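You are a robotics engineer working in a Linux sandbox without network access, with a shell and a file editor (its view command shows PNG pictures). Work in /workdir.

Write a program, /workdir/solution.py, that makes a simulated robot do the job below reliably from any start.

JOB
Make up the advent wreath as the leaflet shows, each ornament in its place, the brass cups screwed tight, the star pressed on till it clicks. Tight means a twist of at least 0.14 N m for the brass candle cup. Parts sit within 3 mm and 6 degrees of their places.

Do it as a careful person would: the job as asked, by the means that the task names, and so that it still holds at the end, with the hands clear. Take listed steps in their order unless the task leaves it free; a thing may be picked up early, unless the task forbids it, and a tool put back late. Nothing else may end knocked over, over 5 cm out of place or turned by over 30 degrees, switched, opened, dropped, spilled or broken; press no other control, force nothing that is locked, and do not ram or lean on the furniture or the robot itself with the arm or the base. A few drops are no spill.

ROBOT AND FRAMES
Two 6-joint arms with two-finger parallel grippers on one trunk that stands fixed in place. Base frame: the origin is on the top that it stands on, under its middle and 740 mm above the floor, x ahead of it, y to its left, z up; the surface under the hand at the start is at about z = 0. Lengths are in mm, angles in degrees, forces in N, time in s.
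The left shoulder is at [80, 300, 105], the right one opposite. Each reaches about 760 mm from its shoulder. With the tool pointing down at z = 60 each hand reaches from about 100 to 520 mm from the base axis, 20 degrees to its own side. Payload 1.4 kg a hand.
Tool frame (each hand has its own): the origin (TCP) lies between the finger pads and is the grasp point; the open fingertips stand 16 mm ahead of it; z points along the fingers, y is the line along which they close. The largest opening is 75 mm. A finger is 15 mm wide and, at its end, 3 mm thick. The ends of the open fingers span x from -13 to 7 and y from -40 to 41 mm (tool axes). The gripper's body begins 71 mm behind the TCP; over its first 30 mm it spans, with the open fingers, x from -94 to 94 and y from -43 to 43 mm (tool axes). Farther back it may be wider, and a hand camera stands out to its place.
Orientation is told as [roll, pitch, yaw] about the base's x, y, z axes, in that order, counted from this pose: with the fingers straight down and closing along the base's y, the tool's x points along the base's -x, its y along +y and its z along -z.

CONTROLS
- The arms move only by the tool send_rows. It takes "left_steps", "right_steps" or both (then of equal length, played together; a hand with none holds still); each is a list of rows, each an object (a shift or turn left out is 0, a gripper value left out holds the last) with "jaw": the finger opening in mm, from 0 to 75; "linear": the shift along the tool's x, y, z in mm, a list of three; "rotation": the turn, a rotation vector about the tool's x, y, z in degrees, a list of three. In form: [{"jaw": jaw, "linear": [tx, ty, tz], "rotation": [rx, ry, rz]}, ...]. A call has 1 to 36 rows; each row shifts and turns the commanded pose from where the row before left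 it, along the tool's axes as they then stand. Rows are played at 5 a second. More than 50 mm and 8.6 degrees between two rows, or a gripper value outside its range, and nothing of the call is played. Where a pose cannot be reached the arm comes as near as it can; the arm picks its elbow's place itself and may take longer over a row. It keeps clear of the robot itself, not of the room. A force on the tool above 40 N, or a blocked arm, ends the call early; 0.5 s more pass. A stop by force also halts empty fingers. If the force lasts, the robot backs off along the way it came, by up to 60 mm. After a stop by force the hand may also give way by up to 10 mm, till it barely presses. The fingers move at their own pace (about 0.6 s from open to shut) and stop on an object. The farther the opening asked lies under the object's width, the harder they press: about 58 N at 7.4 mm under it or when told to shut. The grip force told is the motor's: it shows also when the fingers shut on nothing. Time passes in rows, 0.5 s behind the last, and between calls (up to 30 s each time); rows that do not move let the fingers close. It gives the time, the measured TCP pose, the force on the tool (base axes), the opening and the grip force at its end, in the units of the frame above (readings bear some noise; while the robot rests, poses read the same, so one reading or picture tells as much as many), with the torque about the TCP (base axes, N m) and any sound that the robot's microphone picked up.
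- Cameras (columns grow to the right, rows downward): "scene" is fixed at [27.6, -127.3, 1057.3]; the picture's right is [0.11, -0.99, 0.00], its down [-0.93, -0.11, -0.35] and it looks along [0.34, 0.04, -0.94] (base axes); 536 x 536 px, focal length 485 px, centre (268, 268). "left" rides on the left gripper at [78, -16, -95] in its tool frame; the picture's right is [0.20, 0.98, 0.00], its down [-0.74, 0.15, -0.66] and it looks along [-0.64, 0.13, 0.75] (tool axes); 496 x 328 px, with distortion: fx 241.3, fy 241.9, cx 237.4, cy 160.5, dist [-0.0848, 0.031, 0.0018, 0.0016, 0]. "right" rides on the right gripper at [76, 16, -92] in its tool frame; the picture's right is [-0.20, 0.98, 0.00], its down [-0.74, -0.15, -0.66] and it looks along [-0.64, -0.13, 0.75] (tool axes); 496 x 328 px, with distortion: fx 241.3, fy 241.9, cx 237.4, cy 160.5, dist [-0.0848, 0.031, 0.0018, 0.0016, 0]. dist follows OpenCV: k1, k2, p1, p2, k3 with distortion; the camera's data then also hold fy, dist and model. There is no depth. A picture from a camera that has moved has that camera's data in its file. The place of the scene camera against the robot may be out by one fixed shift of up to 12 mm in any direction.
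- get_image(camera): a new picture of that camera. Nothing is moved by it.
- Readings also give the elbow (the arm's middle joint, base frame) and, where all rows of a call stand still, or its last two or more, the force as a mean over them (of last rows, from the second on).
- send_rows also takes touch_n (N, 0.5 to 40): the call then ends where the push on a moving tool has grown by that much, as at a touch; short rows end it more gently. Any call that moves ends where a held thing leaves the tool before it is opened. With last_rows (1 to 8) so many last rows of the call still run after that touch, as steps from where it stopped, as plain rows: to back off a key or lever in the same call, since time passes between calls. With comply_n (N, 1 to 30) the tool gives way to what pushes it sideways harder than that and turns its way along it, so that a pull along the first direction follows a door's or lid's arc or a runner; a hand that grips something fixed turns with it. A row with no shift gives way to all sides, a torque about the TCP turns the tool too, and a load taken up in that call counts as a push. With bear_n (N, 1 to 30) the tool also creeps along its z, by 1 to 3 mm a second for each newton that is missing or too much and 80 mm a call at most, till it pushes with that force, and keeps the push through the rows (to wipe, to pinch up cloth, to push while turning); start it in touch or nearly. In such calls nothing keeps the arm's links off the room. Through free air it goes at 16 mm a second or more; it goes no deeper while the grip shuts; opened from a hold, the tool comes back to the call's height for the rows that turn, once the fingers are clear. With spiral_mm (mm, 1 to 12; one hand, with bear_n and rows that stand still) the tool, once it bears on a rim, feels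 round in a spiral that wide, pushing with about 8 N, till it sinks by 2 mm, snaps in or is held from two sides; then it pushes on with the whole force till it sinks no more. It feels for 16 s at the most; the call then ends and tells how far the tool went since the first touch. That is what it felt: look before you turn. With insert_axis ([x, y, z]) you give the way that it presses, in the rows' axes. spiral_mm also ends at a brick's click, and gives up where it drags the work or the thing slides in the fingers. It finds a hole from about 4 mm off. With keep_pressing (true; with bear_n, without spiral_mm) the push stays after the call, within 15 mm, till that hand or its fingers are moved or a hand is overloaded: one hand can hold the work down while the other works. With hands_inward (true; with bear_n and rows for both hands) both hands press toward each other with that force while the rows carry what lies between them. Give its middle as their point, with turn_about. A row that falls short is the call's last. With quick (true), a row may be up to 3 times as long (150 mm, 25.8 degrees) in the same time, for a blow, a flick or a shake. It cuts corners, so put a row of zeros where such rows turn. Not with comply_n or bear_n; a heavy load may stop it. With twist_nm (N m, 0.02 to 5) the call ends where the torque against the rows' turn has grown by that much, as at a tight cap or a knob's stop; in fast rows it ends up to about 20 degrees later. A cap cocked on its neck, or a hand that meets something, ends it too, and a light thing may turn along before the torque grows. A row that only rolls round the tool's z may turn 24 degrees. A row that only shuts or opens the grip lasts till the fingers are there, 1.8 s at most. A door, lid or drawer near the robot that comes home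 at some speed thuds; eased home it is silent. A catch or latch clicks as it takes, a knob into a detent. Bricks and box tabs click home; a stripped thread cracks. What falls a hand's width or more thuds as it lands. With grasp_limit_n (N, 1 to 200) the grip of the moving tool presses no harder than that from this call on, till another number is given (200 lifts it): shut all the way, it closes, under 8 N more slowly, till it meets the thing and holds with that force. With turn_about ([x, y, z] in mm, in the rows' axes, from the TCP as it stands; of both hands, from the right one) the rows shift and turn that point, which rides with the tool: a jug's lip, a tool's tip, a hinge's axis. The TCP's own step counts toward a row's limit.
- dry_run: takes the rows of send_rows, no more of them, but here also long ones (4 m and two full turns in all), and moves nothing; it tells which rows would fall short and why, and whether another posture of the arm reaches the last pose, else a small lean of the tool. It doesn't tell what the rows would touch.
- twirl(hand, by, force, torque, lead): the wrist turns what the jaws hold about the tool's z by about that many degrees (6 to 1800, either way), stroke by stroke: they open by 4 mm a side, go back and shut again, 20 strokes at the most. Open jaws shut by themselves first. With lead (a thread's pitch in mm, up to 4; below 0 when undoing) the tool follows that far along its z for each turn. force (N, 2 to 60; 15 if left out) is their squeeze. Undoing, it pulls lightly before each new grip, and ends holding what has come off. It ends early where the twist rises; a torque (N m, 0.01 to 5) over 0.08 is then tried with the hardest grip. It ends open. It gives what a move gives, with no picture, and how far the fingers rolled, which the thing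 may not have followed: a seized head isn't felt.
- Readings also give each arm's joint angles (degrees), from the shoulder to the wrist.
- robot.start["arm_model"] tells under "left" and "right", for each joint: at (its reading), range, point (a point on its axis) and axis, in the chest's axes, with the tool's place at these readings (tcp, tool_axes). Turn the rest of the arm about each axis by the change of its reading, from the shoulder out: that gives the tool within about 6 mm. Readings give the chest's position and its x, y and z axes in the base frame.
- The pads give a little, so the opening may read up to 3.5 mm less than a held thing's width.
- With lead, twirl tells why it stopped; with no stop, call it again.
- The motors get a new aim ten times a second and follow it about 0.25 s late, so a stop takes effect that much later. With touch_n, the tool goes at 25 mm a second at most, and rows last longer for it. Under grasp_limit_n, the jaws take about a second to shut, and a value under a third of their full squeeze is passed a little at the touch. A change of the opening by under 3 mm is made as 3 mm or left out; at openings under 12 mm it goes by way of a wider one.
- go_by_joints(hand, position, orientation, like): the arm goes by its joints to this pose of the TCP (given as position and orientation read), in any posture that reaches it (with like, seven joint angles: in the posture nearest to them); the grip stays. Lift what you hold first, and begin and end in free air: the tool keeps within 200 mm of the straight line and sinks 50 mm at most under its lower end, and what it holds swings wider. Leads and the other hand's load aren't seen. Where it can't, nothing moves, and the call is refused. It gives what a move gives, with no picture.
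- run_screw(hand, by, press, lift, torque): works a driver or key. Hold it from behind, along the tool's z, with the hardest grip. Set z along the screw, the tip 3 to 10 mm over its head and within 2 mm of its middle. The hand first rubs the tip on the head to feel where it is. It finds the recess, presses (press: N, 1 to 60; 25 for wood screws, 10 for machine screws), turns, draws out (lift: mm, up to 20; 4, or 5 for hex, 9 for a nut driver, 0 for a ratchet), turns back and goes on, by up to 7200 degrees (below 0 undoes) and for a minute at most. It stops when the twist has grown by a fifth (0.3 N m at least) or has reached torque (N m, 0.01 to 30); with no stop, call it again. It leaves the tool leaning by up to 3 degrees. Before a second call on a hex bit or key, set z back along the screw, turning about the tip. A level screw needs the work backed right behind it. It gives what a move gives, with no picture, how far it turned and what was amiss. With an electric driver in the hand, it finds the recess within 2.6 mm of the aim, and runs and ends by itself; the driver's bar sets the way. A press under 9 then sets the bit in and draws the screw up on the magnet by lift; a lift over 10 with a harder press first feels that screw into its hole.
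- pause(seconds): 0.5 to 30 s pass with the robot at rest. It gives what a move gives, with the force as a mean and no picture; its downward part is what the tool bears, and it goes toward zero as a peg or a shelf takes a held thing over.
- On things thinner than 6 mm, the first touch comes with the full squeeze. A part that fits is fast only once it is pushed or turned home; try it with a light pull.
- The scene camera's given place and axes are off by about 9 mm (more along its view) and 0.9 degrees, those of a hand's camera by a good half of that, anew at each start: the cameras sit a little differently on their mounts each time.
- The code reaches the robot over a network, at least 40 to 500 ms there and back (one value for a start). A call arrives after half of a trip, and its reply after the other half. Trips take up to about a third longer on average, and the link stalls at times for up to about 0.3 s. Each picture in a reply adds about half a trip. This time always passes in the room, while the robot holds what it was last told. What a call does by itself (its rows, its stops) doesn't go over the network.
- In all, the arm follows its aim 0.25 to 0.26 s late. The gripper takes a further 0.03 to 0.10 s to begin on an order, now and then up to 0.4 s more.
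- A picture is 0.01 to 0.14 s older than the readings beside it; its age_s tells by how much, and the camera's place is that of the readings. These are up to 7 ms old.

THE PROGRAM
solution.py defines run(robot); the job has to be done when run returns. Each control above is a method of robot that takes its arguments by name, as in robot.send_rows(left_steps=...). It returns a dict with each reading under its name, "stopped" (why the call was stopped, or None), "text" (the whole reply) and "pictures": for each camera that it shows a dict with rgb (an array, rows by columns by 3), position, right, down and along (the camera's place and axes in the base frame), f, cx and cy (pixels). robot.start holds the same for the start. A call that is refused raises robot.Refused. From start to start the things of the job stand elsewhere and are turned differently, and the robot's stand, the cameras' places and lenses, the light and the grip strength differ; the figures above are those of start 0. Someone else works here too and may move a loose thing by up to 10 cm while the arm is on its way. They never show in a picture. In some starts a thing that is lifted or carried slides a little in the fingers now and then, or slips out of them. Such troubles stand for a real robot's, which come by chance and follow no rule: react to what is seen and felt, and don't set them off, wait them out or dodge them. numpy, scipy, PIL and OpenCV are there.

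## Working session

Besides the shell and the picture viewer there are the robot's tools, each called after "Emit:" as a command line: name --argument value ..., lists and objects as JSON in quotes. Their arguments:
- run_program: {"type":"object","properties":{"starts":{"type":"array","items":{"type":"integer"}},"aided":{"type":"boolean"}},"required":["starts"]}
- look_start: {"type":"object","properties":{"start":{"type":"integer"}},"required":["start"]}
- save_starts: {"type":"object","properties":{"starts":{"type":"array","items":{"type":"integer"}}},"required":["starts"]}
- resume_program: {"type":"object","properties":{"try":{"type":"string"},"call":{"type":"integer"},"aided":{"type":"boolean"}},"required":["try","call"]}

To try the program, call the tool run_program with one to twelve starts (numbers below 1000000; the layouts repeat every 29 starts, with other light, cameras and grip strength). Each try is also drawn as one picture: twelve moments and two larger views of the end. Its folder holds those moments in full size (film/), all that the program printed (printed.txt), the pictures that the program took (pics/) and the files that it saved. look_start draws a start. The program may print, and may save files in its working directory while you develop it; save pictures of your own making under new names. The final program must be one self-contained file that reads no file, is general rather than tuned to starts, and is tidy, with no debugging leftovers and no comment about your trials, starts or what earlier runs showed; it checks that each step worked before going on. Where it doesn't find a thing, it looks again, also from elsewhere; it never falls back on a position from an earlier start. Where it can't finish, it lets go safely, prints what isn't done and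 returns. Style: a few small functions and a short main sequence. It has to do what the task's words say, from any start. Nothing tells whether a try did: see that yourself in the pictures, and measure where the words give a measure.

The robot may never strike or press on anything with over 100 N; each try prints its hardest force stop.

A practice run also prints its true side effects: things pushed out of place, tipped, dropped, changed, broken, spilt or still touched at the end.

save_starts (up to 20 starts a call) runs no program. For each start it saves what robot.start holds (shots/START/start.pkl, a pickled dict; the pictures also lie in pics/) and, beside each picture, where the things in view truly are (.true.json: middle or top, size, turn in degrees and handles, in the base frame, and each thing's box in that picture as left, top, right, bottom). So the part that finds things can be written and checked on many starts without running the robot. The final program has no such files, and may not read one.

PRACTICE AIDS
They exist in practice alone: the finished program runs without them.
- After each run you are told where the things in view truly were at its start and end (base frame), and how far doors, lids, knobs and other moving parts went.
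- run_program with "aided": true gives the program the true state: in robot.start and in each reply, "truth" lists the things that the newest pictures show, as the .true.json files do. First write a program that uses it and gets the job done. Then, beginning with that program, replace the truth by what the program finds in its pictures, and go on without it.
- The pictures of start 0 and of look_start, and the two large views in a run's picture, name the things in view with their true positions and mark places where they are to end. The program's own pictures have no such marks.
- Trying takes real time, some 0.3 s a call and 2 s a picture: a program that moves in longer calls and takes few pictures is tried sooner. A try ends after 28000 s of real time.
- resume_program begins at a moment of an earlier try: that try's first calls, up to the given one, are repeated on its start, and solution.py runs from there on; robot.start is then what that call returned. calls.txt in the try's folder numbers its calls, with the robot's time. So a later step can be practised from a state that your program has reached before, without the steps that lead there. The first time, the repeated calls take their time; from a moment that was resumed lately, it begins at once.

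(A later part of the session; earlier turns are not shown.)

```bash
cd /workdir; sed -n 1080,1600p solution.py
```

```text
        arm.follow(arm.sweep(arm.q, arm.joints(viewing_pose(arm, target, bearing(target - arm.root), 22, 0, 340))))
        view = arm.look()
        if found := match_marks(view, wreath[2], 45):
            return view, found
    raise Trouble("the wreath is not to be seen")


def find_leaflet(site, views):
    """The pose of the leaflet's lower edge, from where the bright sheet ends on three sides; None if that does not show."""
    rims = [np.array([[0, y, 297], [0, y, z], [0, -y, z], [0, -y, 297]]) for y, z in ((206, 4), (214, -4))]
    rims = np.array([np.linspace(rim[:-1], rim[1:], 20) for rim in rims]).reshape(-1, 3)
    x, y, yaw = np.mgrid[145:235:3, -70:80:4, -3:3.1:1.5].reshape(3, -1)
    feet = site.middle + np.c_[x, y, 0 * x], spin(2, yaw) @ spin(1, LEAFLET_LEAN)
    points, steps = rims @ np.swapaxes(feet[1], 1, 2) + feet[0][:, None], 0
    for view in views:
        pixels = view.project(points)
        inside, outside = np.split(np.log(sample(view.rgb[..., 0], pixels) + 8.), 2, axis=1)
        seen = np.all(np.split(view.sees(pixels, 2), 2, axis=1), axis=0)
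        steps += (np.clip(inside - outside, -0.08, 0.08) * seen).sum(1)
    return (feet[0][steps.argmax()], feet[1][steps.argmax()]) if steps.max() > 12 else None


def learn_arms(site):
    """Finds the wreath and the leaflet behind it, and calibrates both arms on the wreath."""
    wreath, views = np.array([320., 0., 0.]), []
    for arm in site.arms:
        arm.follow(np.vstack([up := arm.line((arm.pose[0] + 70 * UP, tool_axes(0, 20))), arm.sweep(up[-1], HOME)]), jaw=75)
    for arm in site.arms:
        view, found = first_view(arm, wreath)
        wreath = calibrate([arm], [view], found)
        site.wreath, site.middle = wreath_pose(*wreath), wreath * [1, 1, 0]
        views.append(view)
        for q in wreath_viewpoints(site, arm):
            with contextlib.suppress(Trouble):
                site.travel(arm, q)
            view = arm.look()
            if match_marks(view, wreath[2], 20):
                views.append(view)
        site.park(arm)
    wreath = calibrate(site.arms, views, wreath)
    for arm in site.arms:
        arm.tips = find_fingertips([view for view in views if view.arm is arm])
    wreath = calibrate(site.arms, views, wreath)
    site.wreath, site.middle = wreath_pose(*wreath), wreath * [1, 1, 0]
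    site.leaflet = find_leaflet(site, views)


def viewpoints(arm, targets, near, far, count):
    """Scattered postures from which the arm's camera looks at one of the targets, and the camera's poses."""
    aims = targets[CHANCE.integers(len(targets), size=count)]
    yaw, lean, side, distance = CHANCE.uniform([-115, -25, -25, near], [115, 45, 25, far], (count, 4)).T
    postures = arm.joints(viewing_pose(arm, aims, bearing(aims - arm.root) + yaw, lean, side, distance))
    postures = postures[arm.room(postures) > 4]
    return postures, compose(forward(arm.base, postures), arm.mount)


def survey_postures(site, arm, cells, count):
    """A few postures that between them show each cell of the table from several sides."""
    postures, cameras = viewpoints(arm, cells, 260, 420, 3000)
    clear = site.gap(arm, 75)(postures) > TRAVEL_GAP
    postures, cameras = postures[clear], (cameras[0][clear], cameras[1][clear])
    sights = cameras[0][:, None] - cells
    worth = arm.blind.sees(arm.blind.project(cells, cameras), 18) * np.clip(unit(sights)[..., 2] * 5 - 2.5, 0, 1)
    worth *= np.minimum(330 / norm(sights), 1) ** 2
    chosen = []
    for _ in range(count):
        chosen.append(worth.sum(1).argmax())
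        alike = (unit(sights) * unit(sights[chosen[-1]])).sum(-1) > np.cos(np.radians(22))
        worth *= np.where(worth[chosen[-1]] > 0, np.where(alike, 0.15, 0.45), 1)
    order = [arm.q]
    left = list(postures[chosen])
    while left:
        order.append(left.pop(np.argmin([norm(q - order[-1]) for q in left])))
    return order[1:]


def table_cells(site, step):
    x, y = np.mgrid[-320:240:step, -530:540:step].reshape(2, -1)
    cells = np.c_[x, y, 0 * x + 20] + site.middle
    return cells[cells[:, 0] > 40]


def survey_views(site, arm, cells, count):
    views = []
    for q in survey_postures(site, arm, cells, count):
        with contextlib.suppress(Trouble):
            site.travel(arm, q, 75)
            views.append(arm.look())
    site.park(arm)
    return views


# ---------------------------------------------------------------- finding the things


def find_board(site, views, sign):
    """The board on one side of the wreath: a rectangle darker and bluer than the table."""
    x, y = np.mgrid[-190:230:2, 90:510:2]
    ground = np.stack([x, y * sign, 0 * x], -1) + site.middle + 8 * UP
    layers = []
    for view in views:
        masks, pixels = colour_masks(view), view.project(ground)
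        rgb = np.log(sample(view.rgb, pixels) * view.balance + 0.01)
        plain = view.sees(pixels, 2) & (sample(masks["plain"].view(np.uint8), pixels) > 0)
        layers.append(np.ma.array(np.minimum(rgb @ [2.5, 0.5, -2], -0.3), mask=~plain))
    shade = np.ma.median(np.ma.stack(layers), axis=0)
    shade = shade.filled(np.ma.median(shade)).astype(np.float32)
    best = -np.inf
    offsets = np.stack(np.mgrid[-140:141:2, -140:141:2], -1)
    for yaw in np.arange(-30, 30.1, 1.5):
        out = (abs((offsets * [1, sign]) @ spin(2, yaw)[:2, :2]) - [85, 110]).max(-1)
        frame = np.where(abs(out) < 8, np.sign(out), 0)
        frame[frame < 0] *= (frame > 0).sum() / (frame < 0).sum()
        match = cv2.filter2D(shade, -1, frame.astype(np.float32))[40:-40, 50:-50]
        if match.max() > best:
            i, j = np.unravel_index(match.argmax(), match.shape)
            best, pose = match.max(), (ground[i + 40, j + 50] * [1, 1, 0], spin(2, yaw))
    return Part("candle board" if sign > 0 else "trimmings board", pose)


def true_up(board, views, parts):
    """Moves a board onto the holes that show in it and the parts that stand in them."""
    marks = [(view, find_marks(view.rgb)) for view in views]
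    points = np.vstack([view.on_level(found[:, :2], 26)[found[:, 2] < 0.25] for view, found in marks if len(found)]
                       + [part.pose[0] for part in parts if part.floor == 26] * 3 + [np.zeros((0, 3))])
    holes, prior = BOARD_HOLES[board.kind], near_pose(board.pose, [6, 6, 0.01], 0.01, 3)
    for reach in (15, 10, 5, 3):
        apart = norm((points[:, None] - put(board.pose, holes))[..., :2])
        near, own = apart.min(1) < reach, holes[apart.argmin(1)]
        board.pose, = refine(lambda at: np.r_[(put(at, own) - points)[near, :2].ravel() * 2 / reach, prior(at)],
                             [board.pose], [board.pose[0]])


def colour_votes(views, cells, colours):
    """For each colour, the points above the cells that show it in several views and the ground in hardly any."""
    low, high = cells.min(0) - 18, cells.max(0) + 18
    grid = np.stack(np.meshgrid(np.arange(low[0], high[0], 5), np.arange(low[1], high[1], 5), np.arange(5, 105, 7.),
                                indexing="ij"), -1)
    votes = {colour: np.zeros(grid.shape[:-1], np.float32) for colour in [*colours, "plain"]}
    for view in views:
        pixels = view.project(grid)
        seen = view.sees(pixels)
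        column, row = pixels[seen].round().astype(int).T
        masks = colour_masks(view)
        masks = masks | {"plain": masks["plain"] & ~grown(masks["cone"], 8)}
        for colour, count in votes.items():
            count[seen] += masks[colour][row, column]
    return grid, {colour: np.where((votes[colour] >= 2) & (votes[colour] >= 3 * votes["plain"]), votes[colour], 0)
                  for colour in colours}


def best_views(views, point, count=5):
    showing = [view for view in views if view.sees(view.project(point), 10)]
    return sorted(showing, key=lambda view: norm(view.pose[0] - point))[:count]


def resting(kind, tilt, heading, point, level):
    """A part at rest on a level, with its core over a point."""
    R = spin(2, heading) @ spin(0, tilt)
    return Part(kind, (np.r_[(point - R[:, 2] * KINDS[kind].core)[:2], level - lowest(Part(kind, (0 * UP, R)))], R))


def guesses(site, kind, point):
    """The ways in which a part can stand or lie at a point. A long one may lie farther along."""
    level = site.level(point)
    out = [resting(kind, tilt, heading, point, level) for tilt in KINDS[kind].tilts
           for heading in (range(0, 360, 15) if tilt % 180 or kind == "star" else [0])]
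    out += [part.at(shifted(part.pose, along * unit(part.pose[1][:, 2] * [1, 1, 0])))
            for part in out if kind in ("fir", "candle") and part.tilt > 60 for along in (-24, -12, 12, 24)]
    if level > 20 and kind not in ("cup", "star"):
        out.append(Part(kind, (np.r_[point[:2], level - 18], LEVEL), level))
    return out


def settled(views, guess, shift=8, reaches=REACHES):
    """A resting part fitted to the views; a single view tells less. What stands nearly upright stands upright."""
    core, (height, tilt) = KINDS[guess.kind].core, (4, 12) if len(views) > 1 else (2.4, 6)
    turns = (0.5, 30) if guess.tilt < 1 and guess.kind != "cup" else (tilt, 4)
    part = fit_part(views, guess, near_pose(guess.pose, (shift, shift, min(shift, height)), *turns, core), reaches)
    if part.tilt < 9:
        R = swing(part.pose[1][:, 2], UP) @ part.pose[1]
        part.pose = part.core - core * UP, R
    return part


def lookalikes(part):
    """Poses that are easily mistaken for this one: tipped a little, or with another of the star's points up."""
    middle = put(part.pose, KINDS[part.kind].core * UP)
    turns = spin(1, np.arange(0, 360, 72 if part.kind == "star" else 360))
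    tips = [LEVEL, *spin(0, [-22, 22]), *spin(1, [-22, 22])]
    axes = [tip @ part.pose[1] @ turn for tip in tips for turn in turns]
    return [part.at((middle - KINDS[part.kind].core * R[:, 2], R)) for R in axes]


def sunk(site, part):
    """How deep a part reaches into the table, the wreath's base or a board's plate."""
    corners = put(part.pose, np.vstack([points for _, points, _ in part.shape]))
    return -clearance(np.c_[corners, 0 * corners[:, 0]], np.array(site.ground()))


def adrift(site, part):
    """How far a part floats above, or is sunk in, what it would rest on."""
    if part.floor > 0:
        return abs(lowest(part) - part.floor + 18)
    return max(sunk(site, part), lowest(part) - site.level(part.core))


def identify(site, views, kinds, point, known):
    """The part, of one of these kinds, that best explains what the views show at a point beside the known things."""
    def rank(parts):
        for part in parts:
            part.score = likeness(views, part) - max(adrift(site, part) - 3, 0) / 40
        return sorted(parts, key=lambda part: -part.score)

    views = [unhidden(view, Part(kinds[0], (point - KINDS[kinds[0]].core * UP, LEVEL)), known)
             for view in best_views(views, point)]
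    tried = [guess for kind in kinds for guess in rank(guesses(site, kind, point))[:3]]
    tried += [guess for kind in kinds for guess in guesses(site, kind, point) if guess.tilt < 1 and kind != "star"]
    part = rank([settled(views, guess) for guess in tried])[0]
    if part.tilt > 9 and part.score > 0.3:
        part = rank([part] + [settled(views, guess, 3, (4, 3, 2, 1.5)) for guess in lookalikes(part)])[0]
    return part


def densest(points, weights):
    tree = KDTree(points)
    point = points[np.argmax([weights[near].sum() for near in tree.query_ball_point(points, 13)])]
    for _ in range(3):
        near = tree.query_ball_point(point, 22)
        point = np.average(points[near], axis=0, weights=weights[near])
    return point


def find_parts(site, views, cells):
    """Adds the parts that show above the cells and are not yet known."""
    grid, votes = colour_votes(views, cells, dict.fromkeys(kind.colour for kind in KINDS.values()))
    ruled_out = (norm((grid - site.wreath[0])[..., :2]) < WREATH_RADIUS + 12) & (grid[..., 2] < WREATH_TOP + 6)
    ruled_out |= norm(grid - put(site.wreath, BOW)) < 32
    ruled_out |= clearance(np.concatenate([grid, 0 * grid[..., :1]], -1)[..., None, :], np.array(site.room())) < 5
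    for colour, weight in votes.items():
        points, weight = grid[(weight > 0) & ~ruled_out], weight[(weight > 0) & ~ruled_out]
        kinds = [kind for kind in KINDS if KINDS[kind].colour == colour]
        for _ in range(sum(KINDS[kind].count for kind in kinds) + 3):
            keep = np.ones(len(points), bool)
            for known in site.parts:
                keep &= clearance(np.c_[points, 0 * weight][:, None], np.array(part_solids(known))) > 8
            points, weight = points[keep], weight[keep]
            if weight.sum() < 15:
                break
            point = densest(points, weight)
            part = identify(site, views, kinds, point, site.scenery())
            if part.score > 0.5:
                site.parts.append(part)
            points, weight = points[norm(points - point) > 18], weight[norm(points - point) > 18]


def take_stock(site, arm, views, cells):
    """Adds what one arm's views show of the board and the parts on its side. Of surplus parts, the likeliest stay."""
    if len(site.boards) < 2:
        site.boards.append(find_board(site, views, arm.sign))
    known = len(site.parts)
    find_parts(site, views, cells)
    true_up(site.boards[arm.sign < 0], views, site.parts)
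    for part in site.parts[known:]:
        part.pose = settled([unhidden(view, part, site.scenery()) for view in best_views(views, part.core)], part).pose
        part.pose = shifted(part.pose, np.clip(sunk(site, part), 0, 4) * UP)
    site.parts.sort(key=lambda part: (part.seat is None, -part.score))
    site.parts = [part for i, part in enumerate(site.parts)
                  if sum(other.kind == part.kind for other in site.parts[:i]) < KINDS[part.kind].count]


def survey(site):
    """Finds all parts that are not on the wreath. While some are missing, it looks again from elsewhere."""
    site.parts = [part for part in site.parts if part.seat is not None]
    site.unseen = True
    cells, views = table_cells(site, 35), {arm: [] for arm in site.arms}
    for inner, nearest in ((120, 110), (-60, 0), (-60, 0)):
        for arm in site.arms:
            own = cells[((cells - site.middle)[:, 1] * arm.sign > inner) & (cells[:, 0] > nearest)]
            if site.missing():
                views[arm] += survey_views(site, arm, own, 7)
                take_stock(site, arm, views[arm], own)
    site.unseen = False


# ---------------------------------------------------------------- measuring against the wreath

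# Height of each kind's foot at the mouth of its seat, and at home in it.
DEPTHS = {"cup": (41, 38), "candle": (64, 45), "star": (130.4, 123.4)} | dict.fromkeys(
    ("fir", "blue", "gold", "cone", "rose"), (WREATH_TOP, 16.4))


def seated(site, kind, seat):
    """A part as it stands when it has been put in a seat."""
    mouth, home = DEPTHS[kind]
    return Part(kind, compose(site.wreath, (SEATS[seat] + (home - WREATH_TOP) * UP, LEVEL)),
                -99. if kind in ("cup", "star") else mouth)


def mark_misses(site, view, marks, reach):
    """A function that tells how badly a camera pose puts the wreath's free holes and studs on the marks found."""
    points = put(site.wreath, MARKS)
    apart = norm(view.project(points)[:, None] - marks[:, :2]) + 999 * (IS_STUD[:, None] != (marks[:, 2] > 0.25))
    near = apart.min(1, initial=999) < [reach * scale_at(view, point) + 1 for point in points]
    near &= view.sees(view.project(points)) & ~np.isin(range(9), [part.seat for part in site.parts])
    pixels = marks[apart[near].argmin(1), :2] if near.any() else np.zeros((0, 2))
    return lambda camera: (view.project(points[near], camera) - pixels).ravel() / (0.15 * reach)


def measure(site, views, parts, prior):
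    """Fits the views to the wreath and the cups fixed on it, and with them the parts; prior(cameras, poses) holds those.

    Each view keeps as its fix the motion that takes places on the wreath to where its arm finds them.
    """
    raw, marks = [view.pose for view in views], [find_marks(view.rgb) for view in views]
    cups = [part for part in site.parts if part.kind == "cup" and part.fast and part not in parts]
    steady = near_pose(site.wreath, [2.5, 2.5, 1.5], 0.5, 1)
    for reach in REACHES:
        fixed = [[mark_misses(site, view, found, reach)] + [edge_misses(unhidden(view, cup, site.parts), cup, reach)
                                                            for cup in cups] for view, found in zip(views, marks)]
        loose = [[edge_misses(unhidden(view, part, site.scenery()), part, reach) for part in parts] for view in views]

        def misses(*poses):
            cameras, places = poses[:len(views)], poses[len(views):]
            out = [prior(cameras, places)]
            for camera, before, landmarks, edges in zip(cameras, raw, fixed, loose):
                out += [steady(compose(compose(before, inverse(camera)), site.wreath))]
                out += [term(camera=camera) for term in landmarks] + [term(at, camera) for term, at in zip(edges, places)]
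            return np.concatenate(out)

        poses = refine(misses, [thing.pose for thing in views + parts],
                       [site.wreath[0]] * len(views) + [part.core for part in parts])
        for thing, pose in zip(views + parts, poses):
            thing.pose = pose
    for view, before, landmarks in zip(views, raw, fixed):
        view.fix = compose(before, inverse(view.pose))
        view.landmarks = sum(len(term(camera=view.pose)) for term in landmarks)


def shows_well(site, views, part):
    return likeness([unhidden(view, part, site.scenery()) for view in views], part, 0.2) > 0.5


def in_fingers(held, grip):
    """A prior for a part's pose in the tool's frame: it can slide and pivot only along the pads."""
    pad = put(inverse(held), grip.depth * UP)
    return lambda at: np.r_[(put(at, pad) - put(held, pad)) / [2, 0.6, 2], turn_of(at[1] @ held[1].T) / [1.5, 3, 1.5]]


def load_in_view(site, arm, views):
    """The held part's pose in the tool's frame as the views show it, also if it has slipped far."""
    part, tool, pad = arm.load, arm.pose, arm.grip.depth * UP
    part.pose = compose(tool, arm.sure)
    views, down = [unhidden(view, part, site.scenery()) for view in views], unit(-tool[1][2] * [1, 0, 1])

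    def fitted(held):
        prior = in_fingers(held, arm.grip)
        return fit_part(views, part.at(compose(tool, held)), lambda at: prior(compose(inverse(tool), at))).pose

    def purity(pose):
        return likeness(views, part.at(pose), 0.12)

    slips = {(slide, pivot): compose((pad + slide * down, spin(1, pivot)), shifted(arm.sure, -pad))
             for slide in range(-8, 29, 4) for pivot in range(-45, 46, 15) if slide > 4 or slide < -4 or pivot}
    slip = max(slips, key=lambda slip: purity(compose(tool, slips[slip])) - abs(slip[1]) / 200)
    near, far = fitted(arm.sure), fitted(slips[slip])
    if purity(far) > max(purity(near) + 0.1 + abs(slip[1]) / 300, 0.65):
        near, arm.sure = far, compose(inverse(tool), far)
    return compose(inverse(tool), near)


def watch_post(site, arm, point, homely, least):
    """A posture from which the free arm sees a point from the side of the one that works there, or None.

    The more homely, the nearer it is to the parked one, and the less straight at the point the camera looks.
    """
    worker = site.other(arm)
    postures, cameras = viewpoints(arm, point + CHANCE.normal(0, min(homely, 1) * 130, (999, 3)), 170, 400, 8000)
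    sights, own = cameras[0] - point, compose(worker.pose, worker.mount)[0] - point
    shown = arm.blind.sees(arm.blind.project(np.vstack([point, point + 50 * UP, put(site.wreath, MARKS)]), cameras), 20)
    worth = 0.7 * norm(np.cross(unit(sights), unit(own))) + 0.7 * abs(np.sin(np.radians(bearing(sights) - bearing(own))))
    worth -= norm(sights) / 500 + abs(unit(sights)[:, 2] - 0.55)
    worth += shown.sum(1) / 25 - homely * norm(postures - HOME) / 150
    hand = carried(np.vstack([finger_balls(worker.width), body_balls(worker.sign)]), worker.pose)
    blocks = site.things() + [solid((at[:3], LEVEL), (0, 0, at[3]), at[3]) for at in hand[::2]]
    clear = clearance(strung(point + 30 * unit(sights), cameras[0], 25, 0), np.array(blocks)) > 8
    clear &= shown[:, :2].all(1) & (shown.sum(1) > 6) & (norm(sights) < 450)
    postures, worth = postures[clear], worth[clear]
    gaps = site.gap(arm, 75)(postures) if clear.any() else np.zeros(1)
    return postures[np.argmax(worth + np.minimum(gaps, 50) / 120 - 9 * (gaps < least))] if gaps.max() > least else None


def watch(site, arm, point):
    """Sends the free arm to watch a point. Tells whether it got there."""
    for homely, least in ((0, TRAVEL_GAP), (0.5, TRAVEL_GAP), (1, 18), (1, 12), (2, 12)):
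        if (post := watch_post(site, arm, point, homely, least)) is not None:
            try:
                site.travel(arm, post, 75)
                return True
            except Trouble:
                site.park(arm)
    return False


def side_view(arm, worker):
    """The free arm's view, in which the working hand counts as covering things."""
    view = arm.look()
    view.covered = view.covered | grown(hand_mask(view, compose(inverse(worker.pose), view.pose), worker.width), 2)
    return view


# ---------------------------------------------------------------- choosing a grip

# Height on the part; depth on the pads; opening; force; the part's width; the lift that clears the part; the best lean;
# turns about the part's axis that give the same grip; slant about the star's middle, to another pair of its points;
# how much wider the part may be where it tapers; the leans at which the fingers' backs stay off the part.
ANY_TURN = tuple(range(0, 360, 10))
Grip = collections.namedtuple("Grip", "height depth opening force width rise lean turns slant taper leans",
                              defaults=(ANY_TURN, 0, 0, (-180, 180)))
STAR_FACES = Grip(22.5, 8, 28, 45, 7, 32, 15, (0, 180))
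GRIPS = {
    "cup": [Grip(26.5, 6, 46, 40, 26, 30, 12), Grip(22, 10, 46, 40, 26, 30, 12), Grip(4.5, 11.5, 44, 30, 23.5, 30, 12)],
    "candle": [Grip(70, 9, 40, 30, 20, 45, 24), Grip(55, 9, 40, 30, 20, 45, 24)],
    "fir": [Grip(97, 6, 38, 30, 19.5, 38, 24, taper=5), Grip(96, 11.5, 38, 40, 16, 38, 24, taper=8),
            Grip(66, 6, 54, 30, 30, 45, 24, taper=9)],
    "star": [STAR_FACES] + [Grip(23.6, 12.5, 48, 30, 33, 30, 24, (90, 270), slant) for slant in (0, 72, 144)],
    "blue": [Grip(41, 6, 48, 30, 29, 38, 33)],
    "gold": [Grip(41, 6, 48, 30, 29, 38, 33)],
    "cone": [Grip(39, 6, 52, 25, 30.5, 40, 39)],
    "rose": [Grip(39, 6, 56, 10, 34.5, 38, 33)],
}
# For a part that lies so close to something that the usual grips have no room.
BY_THE_STEM = Grip(11, 11.5, 24, 30, 8, 38, 24, taper=8, leans=(-126, -66))
SNUG_GRIPS = {
    "cup": [Grip(24, 11.5, 36, 40, 26, 30, 12)],
    "candle": [Grip(height, 11.5, 30, 30, 20, 45, 24) for height in (85, 35, 12)],
    "fir": [Grip(12, 9, 38, 40, 11, 38, 24, taper=11, leans=(-126, -66)), Grip(78, 11.5, 34, 30, 19, 38, 24, taper=7)],
    "star": [grip._replace(opening=41) for grip in GRIPS["star"][1:]],
    "blue": [Grip(41, 11.5, 40, 30, 29, 38, 33), BY_THE_STEM],
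    "gold": [Grip(41, 11.5, 40, 30, 29, 38, 33), BY_THE_STEM],
    "cone": [Grip(39, 11.5, 42, 25, 30.5, 40, 39), BY_THE_STEM],
    "rose": [Grip(39, 11.5, 45, 10, 34.5, 38, 33), BY_THE_STEM],
}
LEANS = np.arange(-180, 180, 6.)
LOOSE = 12.   # how far the fingers open to let go
Way = collections.namedtuple("Way", "worth spare part arm grip hold")


def holds(grip, leans, turns):
    """Tool poses in a part's frame, by lean and turn."""
    axes = tool_axes(0, np.asarray(leans, float)[..., None])
    slanted = compose((18 * UP, spin(0, grip.slant)), ((grip.height - 18) * UP - axes @ [0, 0, grip.depth], axes))
    return compose((0 * UP, spin(2, np.asarray(turns, float))), slanted)


def ease(site, arm, part, grip, tools, jaw):
    """How many mm the arm has to spare, up to 20, at each of these tool poses on a part and above them.

    It is less where the hand's camera cannot see the part's lower end, and where something went wrong before.
    """
    rises = np.multiply.outer([0, 0.5, 1], grip.rise * UP).reshape(3, *[1] * (tools[0].ndim - 1), 3)
    postures, upward = arm.joints(shifted(tools, rises)), tools[1][..., 2, :]
    room, lean = arm.room(postures).min(0), np.degrees(np.arctan2(-upward[..., 0], -upward[..., 2]))
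    spare = np.minimum(2 * room, 20 - 0.14 * abs(lean - grip.lean))
    usable = (room > 0) & (abs(lean) < 100) & (abs(upward[..., 1]) < 0.6)
    if usable.any():
        tools = tools[0][usable], tools[1][usable]
        gaps = site.gap(arm, jaw, part)(postures[:, usable]).min(0)
        own = clearance(carried(body_balls(arm.sign), tools), np.array(part_solids(part))) + 5
        lower_end = put(part.pose, (max(part.floor - part.pose[0][2], 0) + 10) * UP)
        eyes = compose(tools, arm.mount)[0]
        sights = [strung(aim + 0 * eyes, eyes + up * UP, 20, 0)[:, 3:] for aim, up in ((lower_end, 0), (part.core, grip.rise))]
        low, high = clearance(np.array(sights), np.array(site.things([part])))
        in_view = np.minimum(9 + 1.5 * np.clip(low, 0, 8), 6.5 + np.clip(high + 2, 0, 14))
        spare[usable] = np.min([spare[usable], gaps, own, in_view], axis=0)
    for posture in arm.mishaps:
        spare -= np.maximum(spare - 2, 0) * 0.5 * np.exp(-(norm(postures[0] - posture) / 35) ** 2)
    return np.where(usable, spare + 0.01 * room, -99)


def turns_at(place, grip):
    return ANY_TURN if place.tilt < 1 else grip.turns


def chances(site, part, grips, leaving=False):
    """The ease of every hold, by arm and grip, for taking a part or for leaving it there at any turn."""
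    table = {}
    for grip, arm in itertools.product(grips, site.arms):
        turns, jaw = (turns_at(part, grip), grip.width + LOOSE) if leaving else (grip.turns, grip.opening)
        table[arm, grip] = ease(site, arm, part, grip, compose(part.pose, holds(grip, LEANS, turns)), jaw)
        table[arm, grip][(LEANS < grip.leans[0]) | (LEANS > grip.leans[1])] = -99
    return table


def best_way(part, here, there):
    """The hold that suits best both where a part is and where it is to go. The earlier grips are the better ones."""
    ways = []
    for i, (arm, grip) in enumerate(here):
        taking, leaving = here[arm, grip], there[arm, grip].max(1, keepdims=True)
        leaving = np.minimum(leaving, np.maximum(ndimage.minimum_filter1d(leaving, 3, axis=0) + 5, 3))
        spare = np.minimum(taking, leaving)
        worth = np.where(spare > 4, spare + 0.2 * (taking + leaving) - 2 * (i // 2), spare - 20)
        lean, turned = np.unravel_index(worth.argmax(), worth.shape)
        hold = [x[0] for x in holds(grip, LEANS[lean], [grip.turns[turned]])]
        ways.append(Way(worth.max(), spare[lean, turned], part, arm, grip, hold))
    return max(ways, key=lambda way: way.worth)


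def free_spots(site, count):
    """Clear places on the table, well apart from each other and not far from the robot."""
    cells = table_cells(site, 20) * [1, 1, 0]
    cells = cells[(abs(cells - site.middle)[:, 1] < 470) & (cells[:, 0] > 110)]
    solids = np.array(site.room() + site.ground()[1:] + site.things() + [rod(a.root * [1, 1, 0], a.root, 130) for a in site.arms])
    clear = clearance(np.c_[cells, 0 * cells[:, 0]][:, None] + [0, 0, 6, 0], solids)
    worth = np.minimum(clear, 75) - 0.15 * abs(np.min([norm(cells - arm.root) for arm in site.arms], axis=0) - 340)
    for _ in range(count):
        best = worth.argmax()
        yield cells[best], clear[best]
        worth[norm(cells - cells[best]) < 90] = -999
```

```bash
cd /workdir; sed -n 1600,2122p solution.py
```

```text
def resting_places(site, kind):
    """Poses in which a part can be put down for a while, spot by spot."""
    for spot, clear in free_spots(site, 10):
        if clear > 0.6 * KINDS[kind].core + 25:
            for tilt in KINDS[kind].stable:
                for heading in range(0, 360, 30 if tilt > 40 else 120 if tilt else 360):
                    yield resting(kind, tilt, heading, spot, 0)


def at_rest(place):
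    """A part as it comes to rest on the table when it is let go. One that leans only a little rights itself."""
    if place.tilt < 40:
        return resting(place.kind, 0, bearing(place.pose[1][:, 0]), place.pose[0], 0)
    return place.at(shifted(place.pose, -lowest(place) * UP))


def plan_way(site, parts, goal):
    """The way to take one of the parts, and where to: the goal or, if that is awkward, a place to take it anew."""
    for grips in (GRIPS[goal.kind], GRIPS[goal.kind] + SNUG_GRIPS[goal.kind]):
        heres = [chances(site, part, grips) for part in parts]
        if (most := max(spare.max() for here in heres for spare in here.values())) > 3:
            break
    there = chances(site, goal, grips, True)
    direct = max((best_way(part, here, there) for part, here in zip(parts, heres)), key=lambda way: way.worth)
    if direct.spare > 6:
        return direct, goal
    plans = [(direct.spare + 2 - 999 * (direct.spare < 1), direct, goal)]
    for place in resting_places(site, goal.kind):
        if most < 1 or max(plan[0] for plan in plans) > min(max(12 - len(plans) / 6, 3), most):
            break
        between = chances(site, place, grips)
        onward = best_way(place, chances(site, at_rest(place), grips) if 1 < place.tilt < 40 else between, there)
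        way = max((best_way(part, here, between) for part, here in zip(parts, heres)), key=lambda way: way.worth)
        plans.append((min(way.spare, onward.spare - 2) + 0.05 * onward.worth - 999 * (way.spare < 1), way, place))
    _, way, place = max(plans, key=lambda plan: plan[0])
    if way.spare < 1:
        raise Trouble(f"no hand can get at the {goal.kind}")
    return way, place


# ---------------------------------------------------------------- taking and leaving


def close_on(arm, grip):
    arm.set_jaw(0, grip.force)
    if not 0.85 * grip.width - 2 < arm.width < 1.15 * grip.width + 2 + grip.taper:
        raise Trouble(f"the fingers closed to {arm.width} mm instead of {grip.width}")


def let_go(arm):
    """Takes the strain off the arm and opens the fingers a little."""
    arm.follow([arm.q], free=False)
    arm.set_jaw(min(arm.width + LOOSE, 75), 30)
    arm.load = None


def rise(arm, by):
    arm.move(shifted(arm.pose, by * UP), free=False)


def check_load(site, arm):
    """Sees how the part lies in the fingers. Tells whether it shows there."""
    part, view = arm.load, arm.look()
    part.floor = -99.
    arm.held = load_in_view(site, arm, [view])
    part.pose = compose(arm.pose, arm.held)
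    return shows_well(site, [view], part)


def look_closely(site, arm, part):
    """Corrects a part's pose from close by. Tells whether it lies much as was thought."""
    view, expected, others = arm.look(), part.pose, site.scenery(but=part)
    clear = [unhidden(view, part, others)]
    fitted = settled(clear, part, 3.2)
    fresh = identify(site, [view], [part.kind], part.core, others) if likeness(clear, fitted) < 0.9 else fitted
    seen = fresh if fresh is not fitted and fresh.score > likeness(clear, fitted) + 0.12 else fitted
    if likeness(clear, seen) < 0.5:
        raise Trouble(f"the {part.kind} is not where it was")
    part.pose, part.floor = seen.pose, seen.floor
    return seen is fitted and steps_between(expected, part.pose, 8, 12) == 1


def hover(site, way):
    """Brings the open hand above a part, anew if it lies otherwise than thought. Tells whether the hold still suits."""
    _, spare, part, arm, grip, hold = way
    for _ in range(3):
        site.travel(arm, arm.joints(shifted(compose(part.pose, hold), grip.rise * UP)), grip.opening)
        as_thought = look_closely(site, arm, part)
        tool = shifted(compose(part.pose, (hold[0][None], hold[1][None])), 2 * UP)
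        if ease(site, arm, part, grip, tool, grip.opening) < min(spare, 4) - 3:
            return False
        if as_thought:
            return True
    return False


def take(site, way):
    """Grips a part and lifts it. Tells whether it lay as planned for."""
    _, _, part, arm, grip, hold = way
    if not hover(site, way):
        return False
    lies = part.tilt > 60
    tool = shifted(compose(part.pose, hold), -2.5 * UP * lies)
    arm.move(shifted(tool, 8 * UP))
    arm.run(arm.run_up(tool), free=not lies)
    if not lies:
        arm.settle(tool, 1., 2)
    close_on(arm, grip)
    arm.load, arm.grip, arm.held, arm.sure = part, grip, inverse(hold), inverse(hold)
    rise(arm, grip.rise)
    if not check_load(site, arm):
        raise Trouble(f"the {part.kind} is not in the fingers as it should be")
    return True


def easiest_turn(site, arm, place):
    """The ease with which the held part can be left at a place, and its pose there at the best turn about its axis."""
    turns = turns_at(place, arm.grip)
    poses = compose(place.pose, (np.zeros((len(turns), 3)), spin(2, np.subtract(turns, turns[0]))))
    spare = ease(site, arm, place, arm.grip, compose(poses, inverse(arm.held)), arm.width + LOOSE)
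    return spare.max(), (poses[0][spare.argmax()], poses[1][spare.argmax()])


def carry(site, arm, place):
    """Brings the held part above a place. Gives the pose that it will have there."""
    _, pose = easiest_turn(site, arm, place)
    site.travel(arm, arm.joints(shifted(compose(pose, inverse(arm.held)), arm.grip.rise * UP)))
    return pose


def put_down(site, arm, place):
    part, pose = arm.load, carry(site, arm, place)
    check_load(site, arm)
    arm.move(shifted(compose(pose, inverse(arm.held)), -2 * UP), step=3, free=False)
    let_go(arm)
    part.pose = at_rest(part.at(pose)).pose
    rise(arm, arm.grip.rise)
    site.clear(arm)


def put_away(site, arm):
    """Puts the held part down on the table as it suits the way it is held; if need be, from a little above."""
    name, kind = arm.load.kind, KINDS[arm.load.kind]
    for level in (0, 6, 14):
        places = [resting(name, tilt, heading, spot, level) for spot, _ in free_spots(site, 4) for tilt in kind.tilts
                  if tilt < 40 or tilt > 60 for heading in range(0, 360 if tilt else 1, 30)]
        spare = np.array([easiest_turn(site, arm, place)[0] for place in places])
        if spare.max() > 2:
            stable = np.array([round(place.tilt) in kind.stable for place in places])
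            return put_down(site, arm, places[np.argmax(spare + 10 * stable * (spare > 4))])
    raise Trouble(f"the {name} cannot be put down")


# ---------------------------------------------------------------- putting in

PROBES = np.vstack([np.zeros((3, 3)), spin(2, [0, 180, 90, 270]) @ [1.5, 0, 0], spin(2, [45, 225, 135, 315]) @ [2.8, 0, 0]])


def look_together(site, arm, watched):
    return [arm.look()] + ([side_view(site.other(arm), arm)] if watched else [])


def in_its_seat(site, part, shift=(2, 2, 4), tilt=3):
    """A prior that keeps a part near its seat."""
    mouth, home = DEPTHS[part.kind]
    upright = swing(part.pose[1][:, 2], UP) @ part.pose[1]
    return near_pose((seated(site, part.kind, part.seat).pose[0], upright), shift, tilt, about=mouth - home)


def observe(site, arm, watched, goal):
    """Measures the held part against its seat. Gives the tool pose that has it home, and its foot's way from there."""
    part, views = arm.load, look_together(site, arm, watched)
    part.pose = compose(arm.pose, load_in_view(site, arm, views))
    firs = [site.in_seat("fir", 8)] * (part.kind == "star")
    fingers, stands = in_fingers(arm.sure, arm.grip), [in_its_seat(site, fir, (0.4, 0.4, 1), 0.4) for fir in firs]

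    def held(camera, pose):
        return compose(compose(arm.mount, inverse(camera)), pose)

    measure(site, views, [part] + firs, lambda cameras, poses: np.concatenate(
        [fingers(held(cameras[0], poses[0]))] + [stand(poses[1]) for stand in stands]))
    foot = put(firs[0].pose, (DEPTHS["star"][1] - DEPTHS["fir"][1]) * UP) if firs else goal[0]
    arm.held = held(views[0].pose, part.pose)
    if sum(view.landmarks for view in views) < 4:
        raise Trouble("the wreath is not where it was")
    if not shows_well(site, views, part):
        raise Trouble(f"the {part.kind} is not in the fingers as it should be")
    arm.sure = arm.held if watched else arm.sure
    return compose(compose(views[0].fix, (foot, goal[1])), inverse(arm.held)), part.pose[0] - foot


def line_up(site, arm, watched, goal, offset, planned):
    """Corrects the held part's place until its foot is seen at an offset from home. Gives its height above home."""
    for allowed in (0.7, 0.7, 0.9, 1.1, 1.4, 1.8, 2.5):
        tool, away = observe(site, arm, watched, goal)
        if norm((away - offset)[:2]) < allowed and -3 < (away - offset)[2] < 5 and arm.load.tilt < 2 + allowed:
            return away[2]
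        above = shifted(tool, offset)
        if norm(turn_of(above[1] @ planned.T)) > 14 or arm.room(arm.joints(above)) < 0:
            raise Trouble(f"the {arm.load.kind} has turned in the fingers")
        arm.run(arm.run_up(above))
        arm.settle(above, 1., 1)
    return offset[2]


def feed(site, arm, watched, goal, height, depth):
    """Lowers the held part from a height above home and pushes it there. Tells whether it is seen to go in."""
    arm.move(shifted(arm.pose, (depth - 5 - height) * UP), step=2, free=False)
    for force, least in ((3, 1.8), (10, min(depth / 3, 6)), (20, min(depth / 3, 6))):
        _, away = observe(site, arm, watched, goal)
        if away[2] > depth - least or norm(away[:2]) > 7:
            return False
        if away[2] < 1.2 or arm.load.kind == "cup":
            break
        end = shifted(arm.pose, -away[2] * UP)
        arm.move(end, step=3, free=False)
        arm.push(end, force)
    return True


def find_mouth(site, arm, watched, goal):
    """Dips the held part at and around its seat until it goes in."""
    depth, planned = np.subtract(*DEPTHS[arm.load.kind]), arm.pose[1]
    for aside in PROBES:
        height = line_up(site, arm, watched, goal, aside + (depth + 4) * UP, planned)
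        if feed(site, arm, watched, goal, height, depth):
            return
        rise(arm, 12)
    raise Trouble(f"the {arm.load.kind} does not go into its seat")


def insert(site, arm, seat):
    """Puts the held part in a seat, while the other hand's camera watches from the side."""
    part, watcher = arm.load, site.other(arm)
    place, (mouth, home) = seated(site, part.kind, seat), DEPTHS[part.kind]
    goal = carry(site, arm, place)
    watched = watch(site, watcher, goal[0] + (mouth - home + 5) * UP)
    part.floor = place.floor
    find_mouth(site, arm, watched, goal)
    part.seat = seat
    let_go(arm)
    rise(arm, arm.grip.rise)
    confirm(site, look_together(site, arm, watched), part)
    site.clear(watcher)


def stands_right(site, views, part):
    """Whether a part that has been measured in these views stands in its seat."""
    away = part.pose[0] - seated(site, part.kind, part.seat).pose[0]
    return norm(away[:2]) < 4 and away[2] < 2.8 and part.tilt < 7 and shows_well(site, views, part)


def confirm(site, views, part, shift=(2, 2, 4)):
    prior = in_its_seat(site, part, shift)
    measure(site, views, [part], lambda _, poses: prior(poses[0]))
    if not stands_right(site, views, part):
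        raise Trouble(f"the {part.kind} does not stand in its seat")


def put_in(site, kind, seat):
    """Fetches a part, by way of a resting place if need be, and puts it in its seat."""
    goal = seated(site, kind, seat)
    for _ in range(8):
        for arm in [arm for arm in site.arms if arm.load]:
            if easiest_turn(site, arm, goal)[0] > 1:
                return insert(site, arm, seat)
            put_away(site, arm)
        loose = [part for part in site.parts if part.kind == kind and part.seat is None]
        if not loose:
            raise Trouble(f"no {kind} is to be found")
        for arm in site.arms:
            site.clear(arm)
        way, place = plan_way(site, loose, goal)
        if take(site, way) and place is not goal:
            put_down(site, way.arm, place)
    raise Trouble(f"the {kind} cannot be brought to its seat")


# ---------------------------------------------------------------- making fast

TIGHT = 0.32   # N m as read; the joints' friction is part of that
THREAD = 1440   # degrees from the first turn of a cup to the last, at 1 mm a turn
CUP_GRIP = GRIPS["cup"][0]


def longest_stroke(site, cup):
    """The arm that can turn a cup farthest in one go, and its holds along that stroke, 3 degrees apart."""
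    leans, turns, strokes = np.arange(-10, 46, 5.), np.arange(360, 0, -6.), []
    for arm in site.arms:
        spare = ease(site, arm, cup, CUP_GRIP, compose(cup.pose, holds(CUP_GRIP, leans, turns)), 42)
        for lean, good in zip(leans, spare > 8):
            runs, _ = ndimage.label(np.tile(good, 2))
            run = np.flatnonzero(runs == np.bincount(runs, minlength=2)[1:].argmax() + 1)
            span = 6 * min(len(run) - 1, 34)
            strokes.append((span - 2 * abs(lean - 3), arm, lean, 360 - 6 * np.median(run) if len(run) else 0, span))
    _, arm, lean, middle, span = max(strokes, key=lambda stroke: stroke[0])
    if span < 30:
        raise Trouble("no hand can turn the cup")
    return arm, holds(CUP_GRIP, lean, middle + np.arange(span / 2, -span / 2 - 1, -3))


def turn_cup(arm, tools):
    """One stroke with the cup in the fingers. Tells whether the cup became tight in it."""
    path = arm.joints(shifted(tools, arm.pose[0] - tools[0][0] - UP))
    if arm.follow(path[2::2], free=False, twist_nm=0.2) or not arm.reply["stopped"]:
        return False
    reached = norm(path - arm.q).argmin()
    for q in path[reached + 1:reached + 10]:
        arm.follow([q], still=1, free=False)
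        if arm.twist > TIGHT:
            return True
    return False


def screw(site, cup):
    """Screws a cup down its stud, stroke by stroke, until it is tight."""
    cup.pose = cup.pose[0], site.wreath[1]
    arm, stroke = longest_stroke(site, cup)
    site.clear(site.other(arm))
    site.travel(arm, arm.joints(shifted(compose(cup.pose, (stroke[0][0], stroke[1][0])), CUP_GRIP.rise * UP)), 42)
    view = arm.look()
    confirm(site, [view], cup)
    home = compose(site.wreath, (SEATS[cup.seat], LEVEL))
    tight, higher = False, 0
    while not tight:
        if cup.turned > 1.6 * THREAD:
            cup.turned = 0
            raise Trouble("the cup does not screw down")
        tools = compose(compose(view.fix, shifted(home, (max(THREAD - cup.turned, 0) / 360 + higher) * UP)), stroke)
        arm.run(arm.run_up((tools[0][0], tools[1][0])))
        arm.settle((tools[0][0], tools[1][0]), 2., 1)
        try:
            close_on(arm, CUP_GRIP)
        except Trouble:
            if higher > 3 or arm.width < CUP_GRIP.width:
                raise
            higher += 3
            let_go(arm)
            continue
        tight = turn_cup(arm, tools)
        reached = norm(arm.joints(tools) - arm.q).argmin()
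        cup.turned += 3 * reached
        let_go(arm)
        if not tight:
            arm.run(arm.joints(shifted(tools, 4 * UP))[reached::-2])
    rise(arm, CUP_GRIP.rise)
    confirm(site, [arm.look()], cup)
    if cup.turned < 0.8 * THREAD and cup.pose[0][2] > WREATH_TOP + 2.5:
        raise Trouble("the cup sticks before it is down")
    cup.pose, cup.fast = home, True


def star_askew(site, star):
    """By how much the star has to turn to face the bow."""
    return wrap(bearing(site.wreath[1][:, 1]) - bearing(star.pose[1][:, 0]), 180)


def star_hold(site, star):
    """The arm and the hold by its faces with which the star can be turned to face the bow, and that turn."""
    askew, leans, ways = star_askew(site, star), np.arange(-10, 31, 5.), []
    for arm, by, side in itertools.product(site.arms, (askew, askew - np.copysign(180, askew)), STAR_FACES.turns):
        tools = compose(star.pose, holds(STAR_FACES, leans, side + np.linspace(0, by, 8)))
        spare = ease(site, arm, star, STAR_FACES, tools, STAR_FACES.opening).min(1)
        hold = [x[0] for x in holds(STAR_FACES, leans[spare.argmax()], [side])]
        ways.append((spare.max() - abs(by) / 60, arm, hold, by))
    spare, arm, hold, by = max(ways, key=lambda way: way[0])
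    if spare < 0:
        raise Trouble("no hand can get at the star")
    return arm, hold, by


def click_on(site, arm, tool):
    """Bears down on the held star, harder and harder, until it has clicked."""
    for force in (6, 12, 18, 24, 30, 34):
        if not site.clicked() and arm.pose[0][2] > tool[0][2] - 7:
            arm.push(tool, force)
    if not site.clicked():
        raise Trouble("the star has not clicked")


def press(site, star):
    """Presses the star on until it clicks, and turns it to face the bow."""
    star.pose = star.pose[0], swing(star.pose[1][:, 2], UP) @ star.pose[1]
    arm, hold, by = star_hold(site, star)
    site.clear(site.other(arm))
    site.travel(arm, arm.joints(shifted(compose(star.pose, hold), STAR_FACES.rise * UP)), STAR_FACES.opening)
    view = arm.look()
    confirm(site, [view], star, (1.2, 1.2, 0.7))
    pose = compose(view.fix, (star.pose[0], spin(2, bearing(star.pose[1][:, 0]))))
    by += wrap(star_askew(site, star) - by, 180)
    arm.move(shifted(compose(pose, hold), 8 * UP))
    arm.run(arm.run_up(compose(pose, hold)))
    close_on(arm, STAR_FACES)
    click_on(site, arm, compose(pose, hold))
    tools = compose(compose(pose, (np.tile(-2 * UP, (12, 1)), spin(2, np.linspace(0, by, 12)))), hold)
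    arm.run(arm.joints(tools), free=False)
    arm.push((tools[0][-1], tools[1][-1]), 12)
    let_go(arm)
    star.pose = star.pose[0], spin(2, by) @ star.pose[1]
    rise(arm, STAR_FACES.rise)
    confirm(site, [arm.look()], star, (1.2, 1.2, 0.7))
    star.fast = True


# ---------------------------------------------------------------- the job

# The leaflet's order, as kind and seat. Seats count anticlockwise from the one opposite the bow; 8 is the middle.
STEPS = [("cup", 7), ("cup", 5), ("cup", 1), ("cup", 3), ("fir", 8), ("star", 8), ("blue", 2), ("cone", 0), ("rose", 4),
         ("gold", 6), ("candle", 7), ("candle", 5), ("candle", 1), ("candle", 3)]
MAKE_FAST = {"cup": screw, "star": press}


def undone(site):
    parts = [site.in_seat(*step) for step in STEPS]
    return [step for step, part in zip(STEPS, parts) if not part or part.kind in MAKE_FAST and not part.fast]


def do_step(site, kind, seat):
    if not site.in_seat(kind, seat):
        put_in(site, kind, seat)
    if kind in MAKE_FAST:
        MAKE_FAST[kind](site, site.in_seat(kind, seat))


def move_wreath(site, places):
    """Takes the wreath, with what stands on it, to be at the median of these x, y and yaw. Gives that motion."""
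    now = wreath_pose(*np.median(places, axis=0))
    motion, site.wreath = compose(now, inverse(site.wreath)), now
    for part in site.parts:
        part.pose = part.pose if part.seat is None else compose(motion, part.pose)
    return motion


def follow_wreath(site, views):
    """Finds out from the views whether the wreath has moved: far, while its marks are free, or a little."""
    found = [place for view in views if (place := match_marks(view, bearing(site.wreath[1][:, 0]), 30))]
    if len(found) > 2:
        move_wreath(site, found)
    for _ in range(2):
        measure(site, views, [], lambda *_: [])
        seen = [compose(view.fix, site.wreath) for view in views]
        motion = move_wreath(site, [[*at[:2], bearing(axes[:, 0])] for at, axes in seen])
        for view in views:
            view.pose = compose(motion, view.pose)


def review(site):
    """Looks the wreath over from all sides and forgets what is not in its seat."""
    views = [view for arm in site.arms for view in survey_views(site, arm, put(site.wreath, SEATS + 25 * UP), 3)]
    follow_wreath(site, views)
    for part in [part for part in site.parts if part.seat is not None and not (part.kind == "cup" and part.fast)]:
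        part.pose = fit_part([unhidden(view, part, site.scenery()) for view in views], part, in_its_seat(site, part)).pose
        if not (stands_right(site, views, part) or part.fast):
            site.parts.remove(part)
        elif part.kind == "star" and abs(star_askew(site, part)) > 4.5:
            part.fast = False


def withdraw(site):
    """Takes both hands straight up and out of the way. A hand keeps the loose part that it still holds."""
    for arm in site.arms:
        arm.send([{}])
        if not arm.load or arm.load.seat is not None or arm.width < 0.7 * arm.grip.width:
            let_go(arm)
    for higher in (0, 40, 80):
        for arm in sorted((arm for arm in site.arms if not arm.parked), key=lambda arm: -arm.pose[0][2]):
            path = arm.line(shifted(arm.pose, max(arm.free_height + higher - arm.pose[0][2], 0) * UP), 8)
            arm.follow(np.vstack([arm.q, path[arm.room(path) > -6]]), free=False)
            with contextlib.suppress(Trouble):
                site.park(arm)


def clear_hands(site):
    withdraw(site)
    for arm in site.arms:
        if arm.load:
            put_away(site, arm)


def regroup(site, start_over):
    """After trouble: gets the hands clear and, unless one is to try again with what it holds, looks everything over."""
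    for arm in site.arms:
        arm.mishaps += [] if arm.parked else [arm.q]
    clear_hands(site) if start_over else withdraw(site)
    if not any(arm.load for arm in site.arms):
        site.unseen = True
        review(site)
        survey(site)


def work(site):
    """Does the steps in their order, each with several tries, until a review finds nothing left to do."""
    troubles, count = collections.Counter(), 0
    while True:
        try:
            if count:
                regroup(site, start_over=count % 2 == 0)
            elif site.missing():
                survey(site)
            while undone(site):
                do_step(site, *undone(site)[0])
            review(site)
            if not undone(site):
                return
            raise Trouble("the wreath is not as it should be")
        except TROUBLES:
            troubles[len(undone(site))] += 1
            if (count := troubles[len(undone(site))]) > 6:
                raise


def run(robot):
    site = Site(robot)
    try:
        learn_arms(site)
        work(site)
        print("The wreath is made up.")
    except TROUBLES as trouble:
        print(f"Stopped: {trouble}. Not done:", ", ".join(f"{kind} in seat {seat}" for kind, seat in undone(site)))
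        with contextlib.suppress(*TROUBLES):
            if site.wreath is not None:
                clear_hands(site)
```

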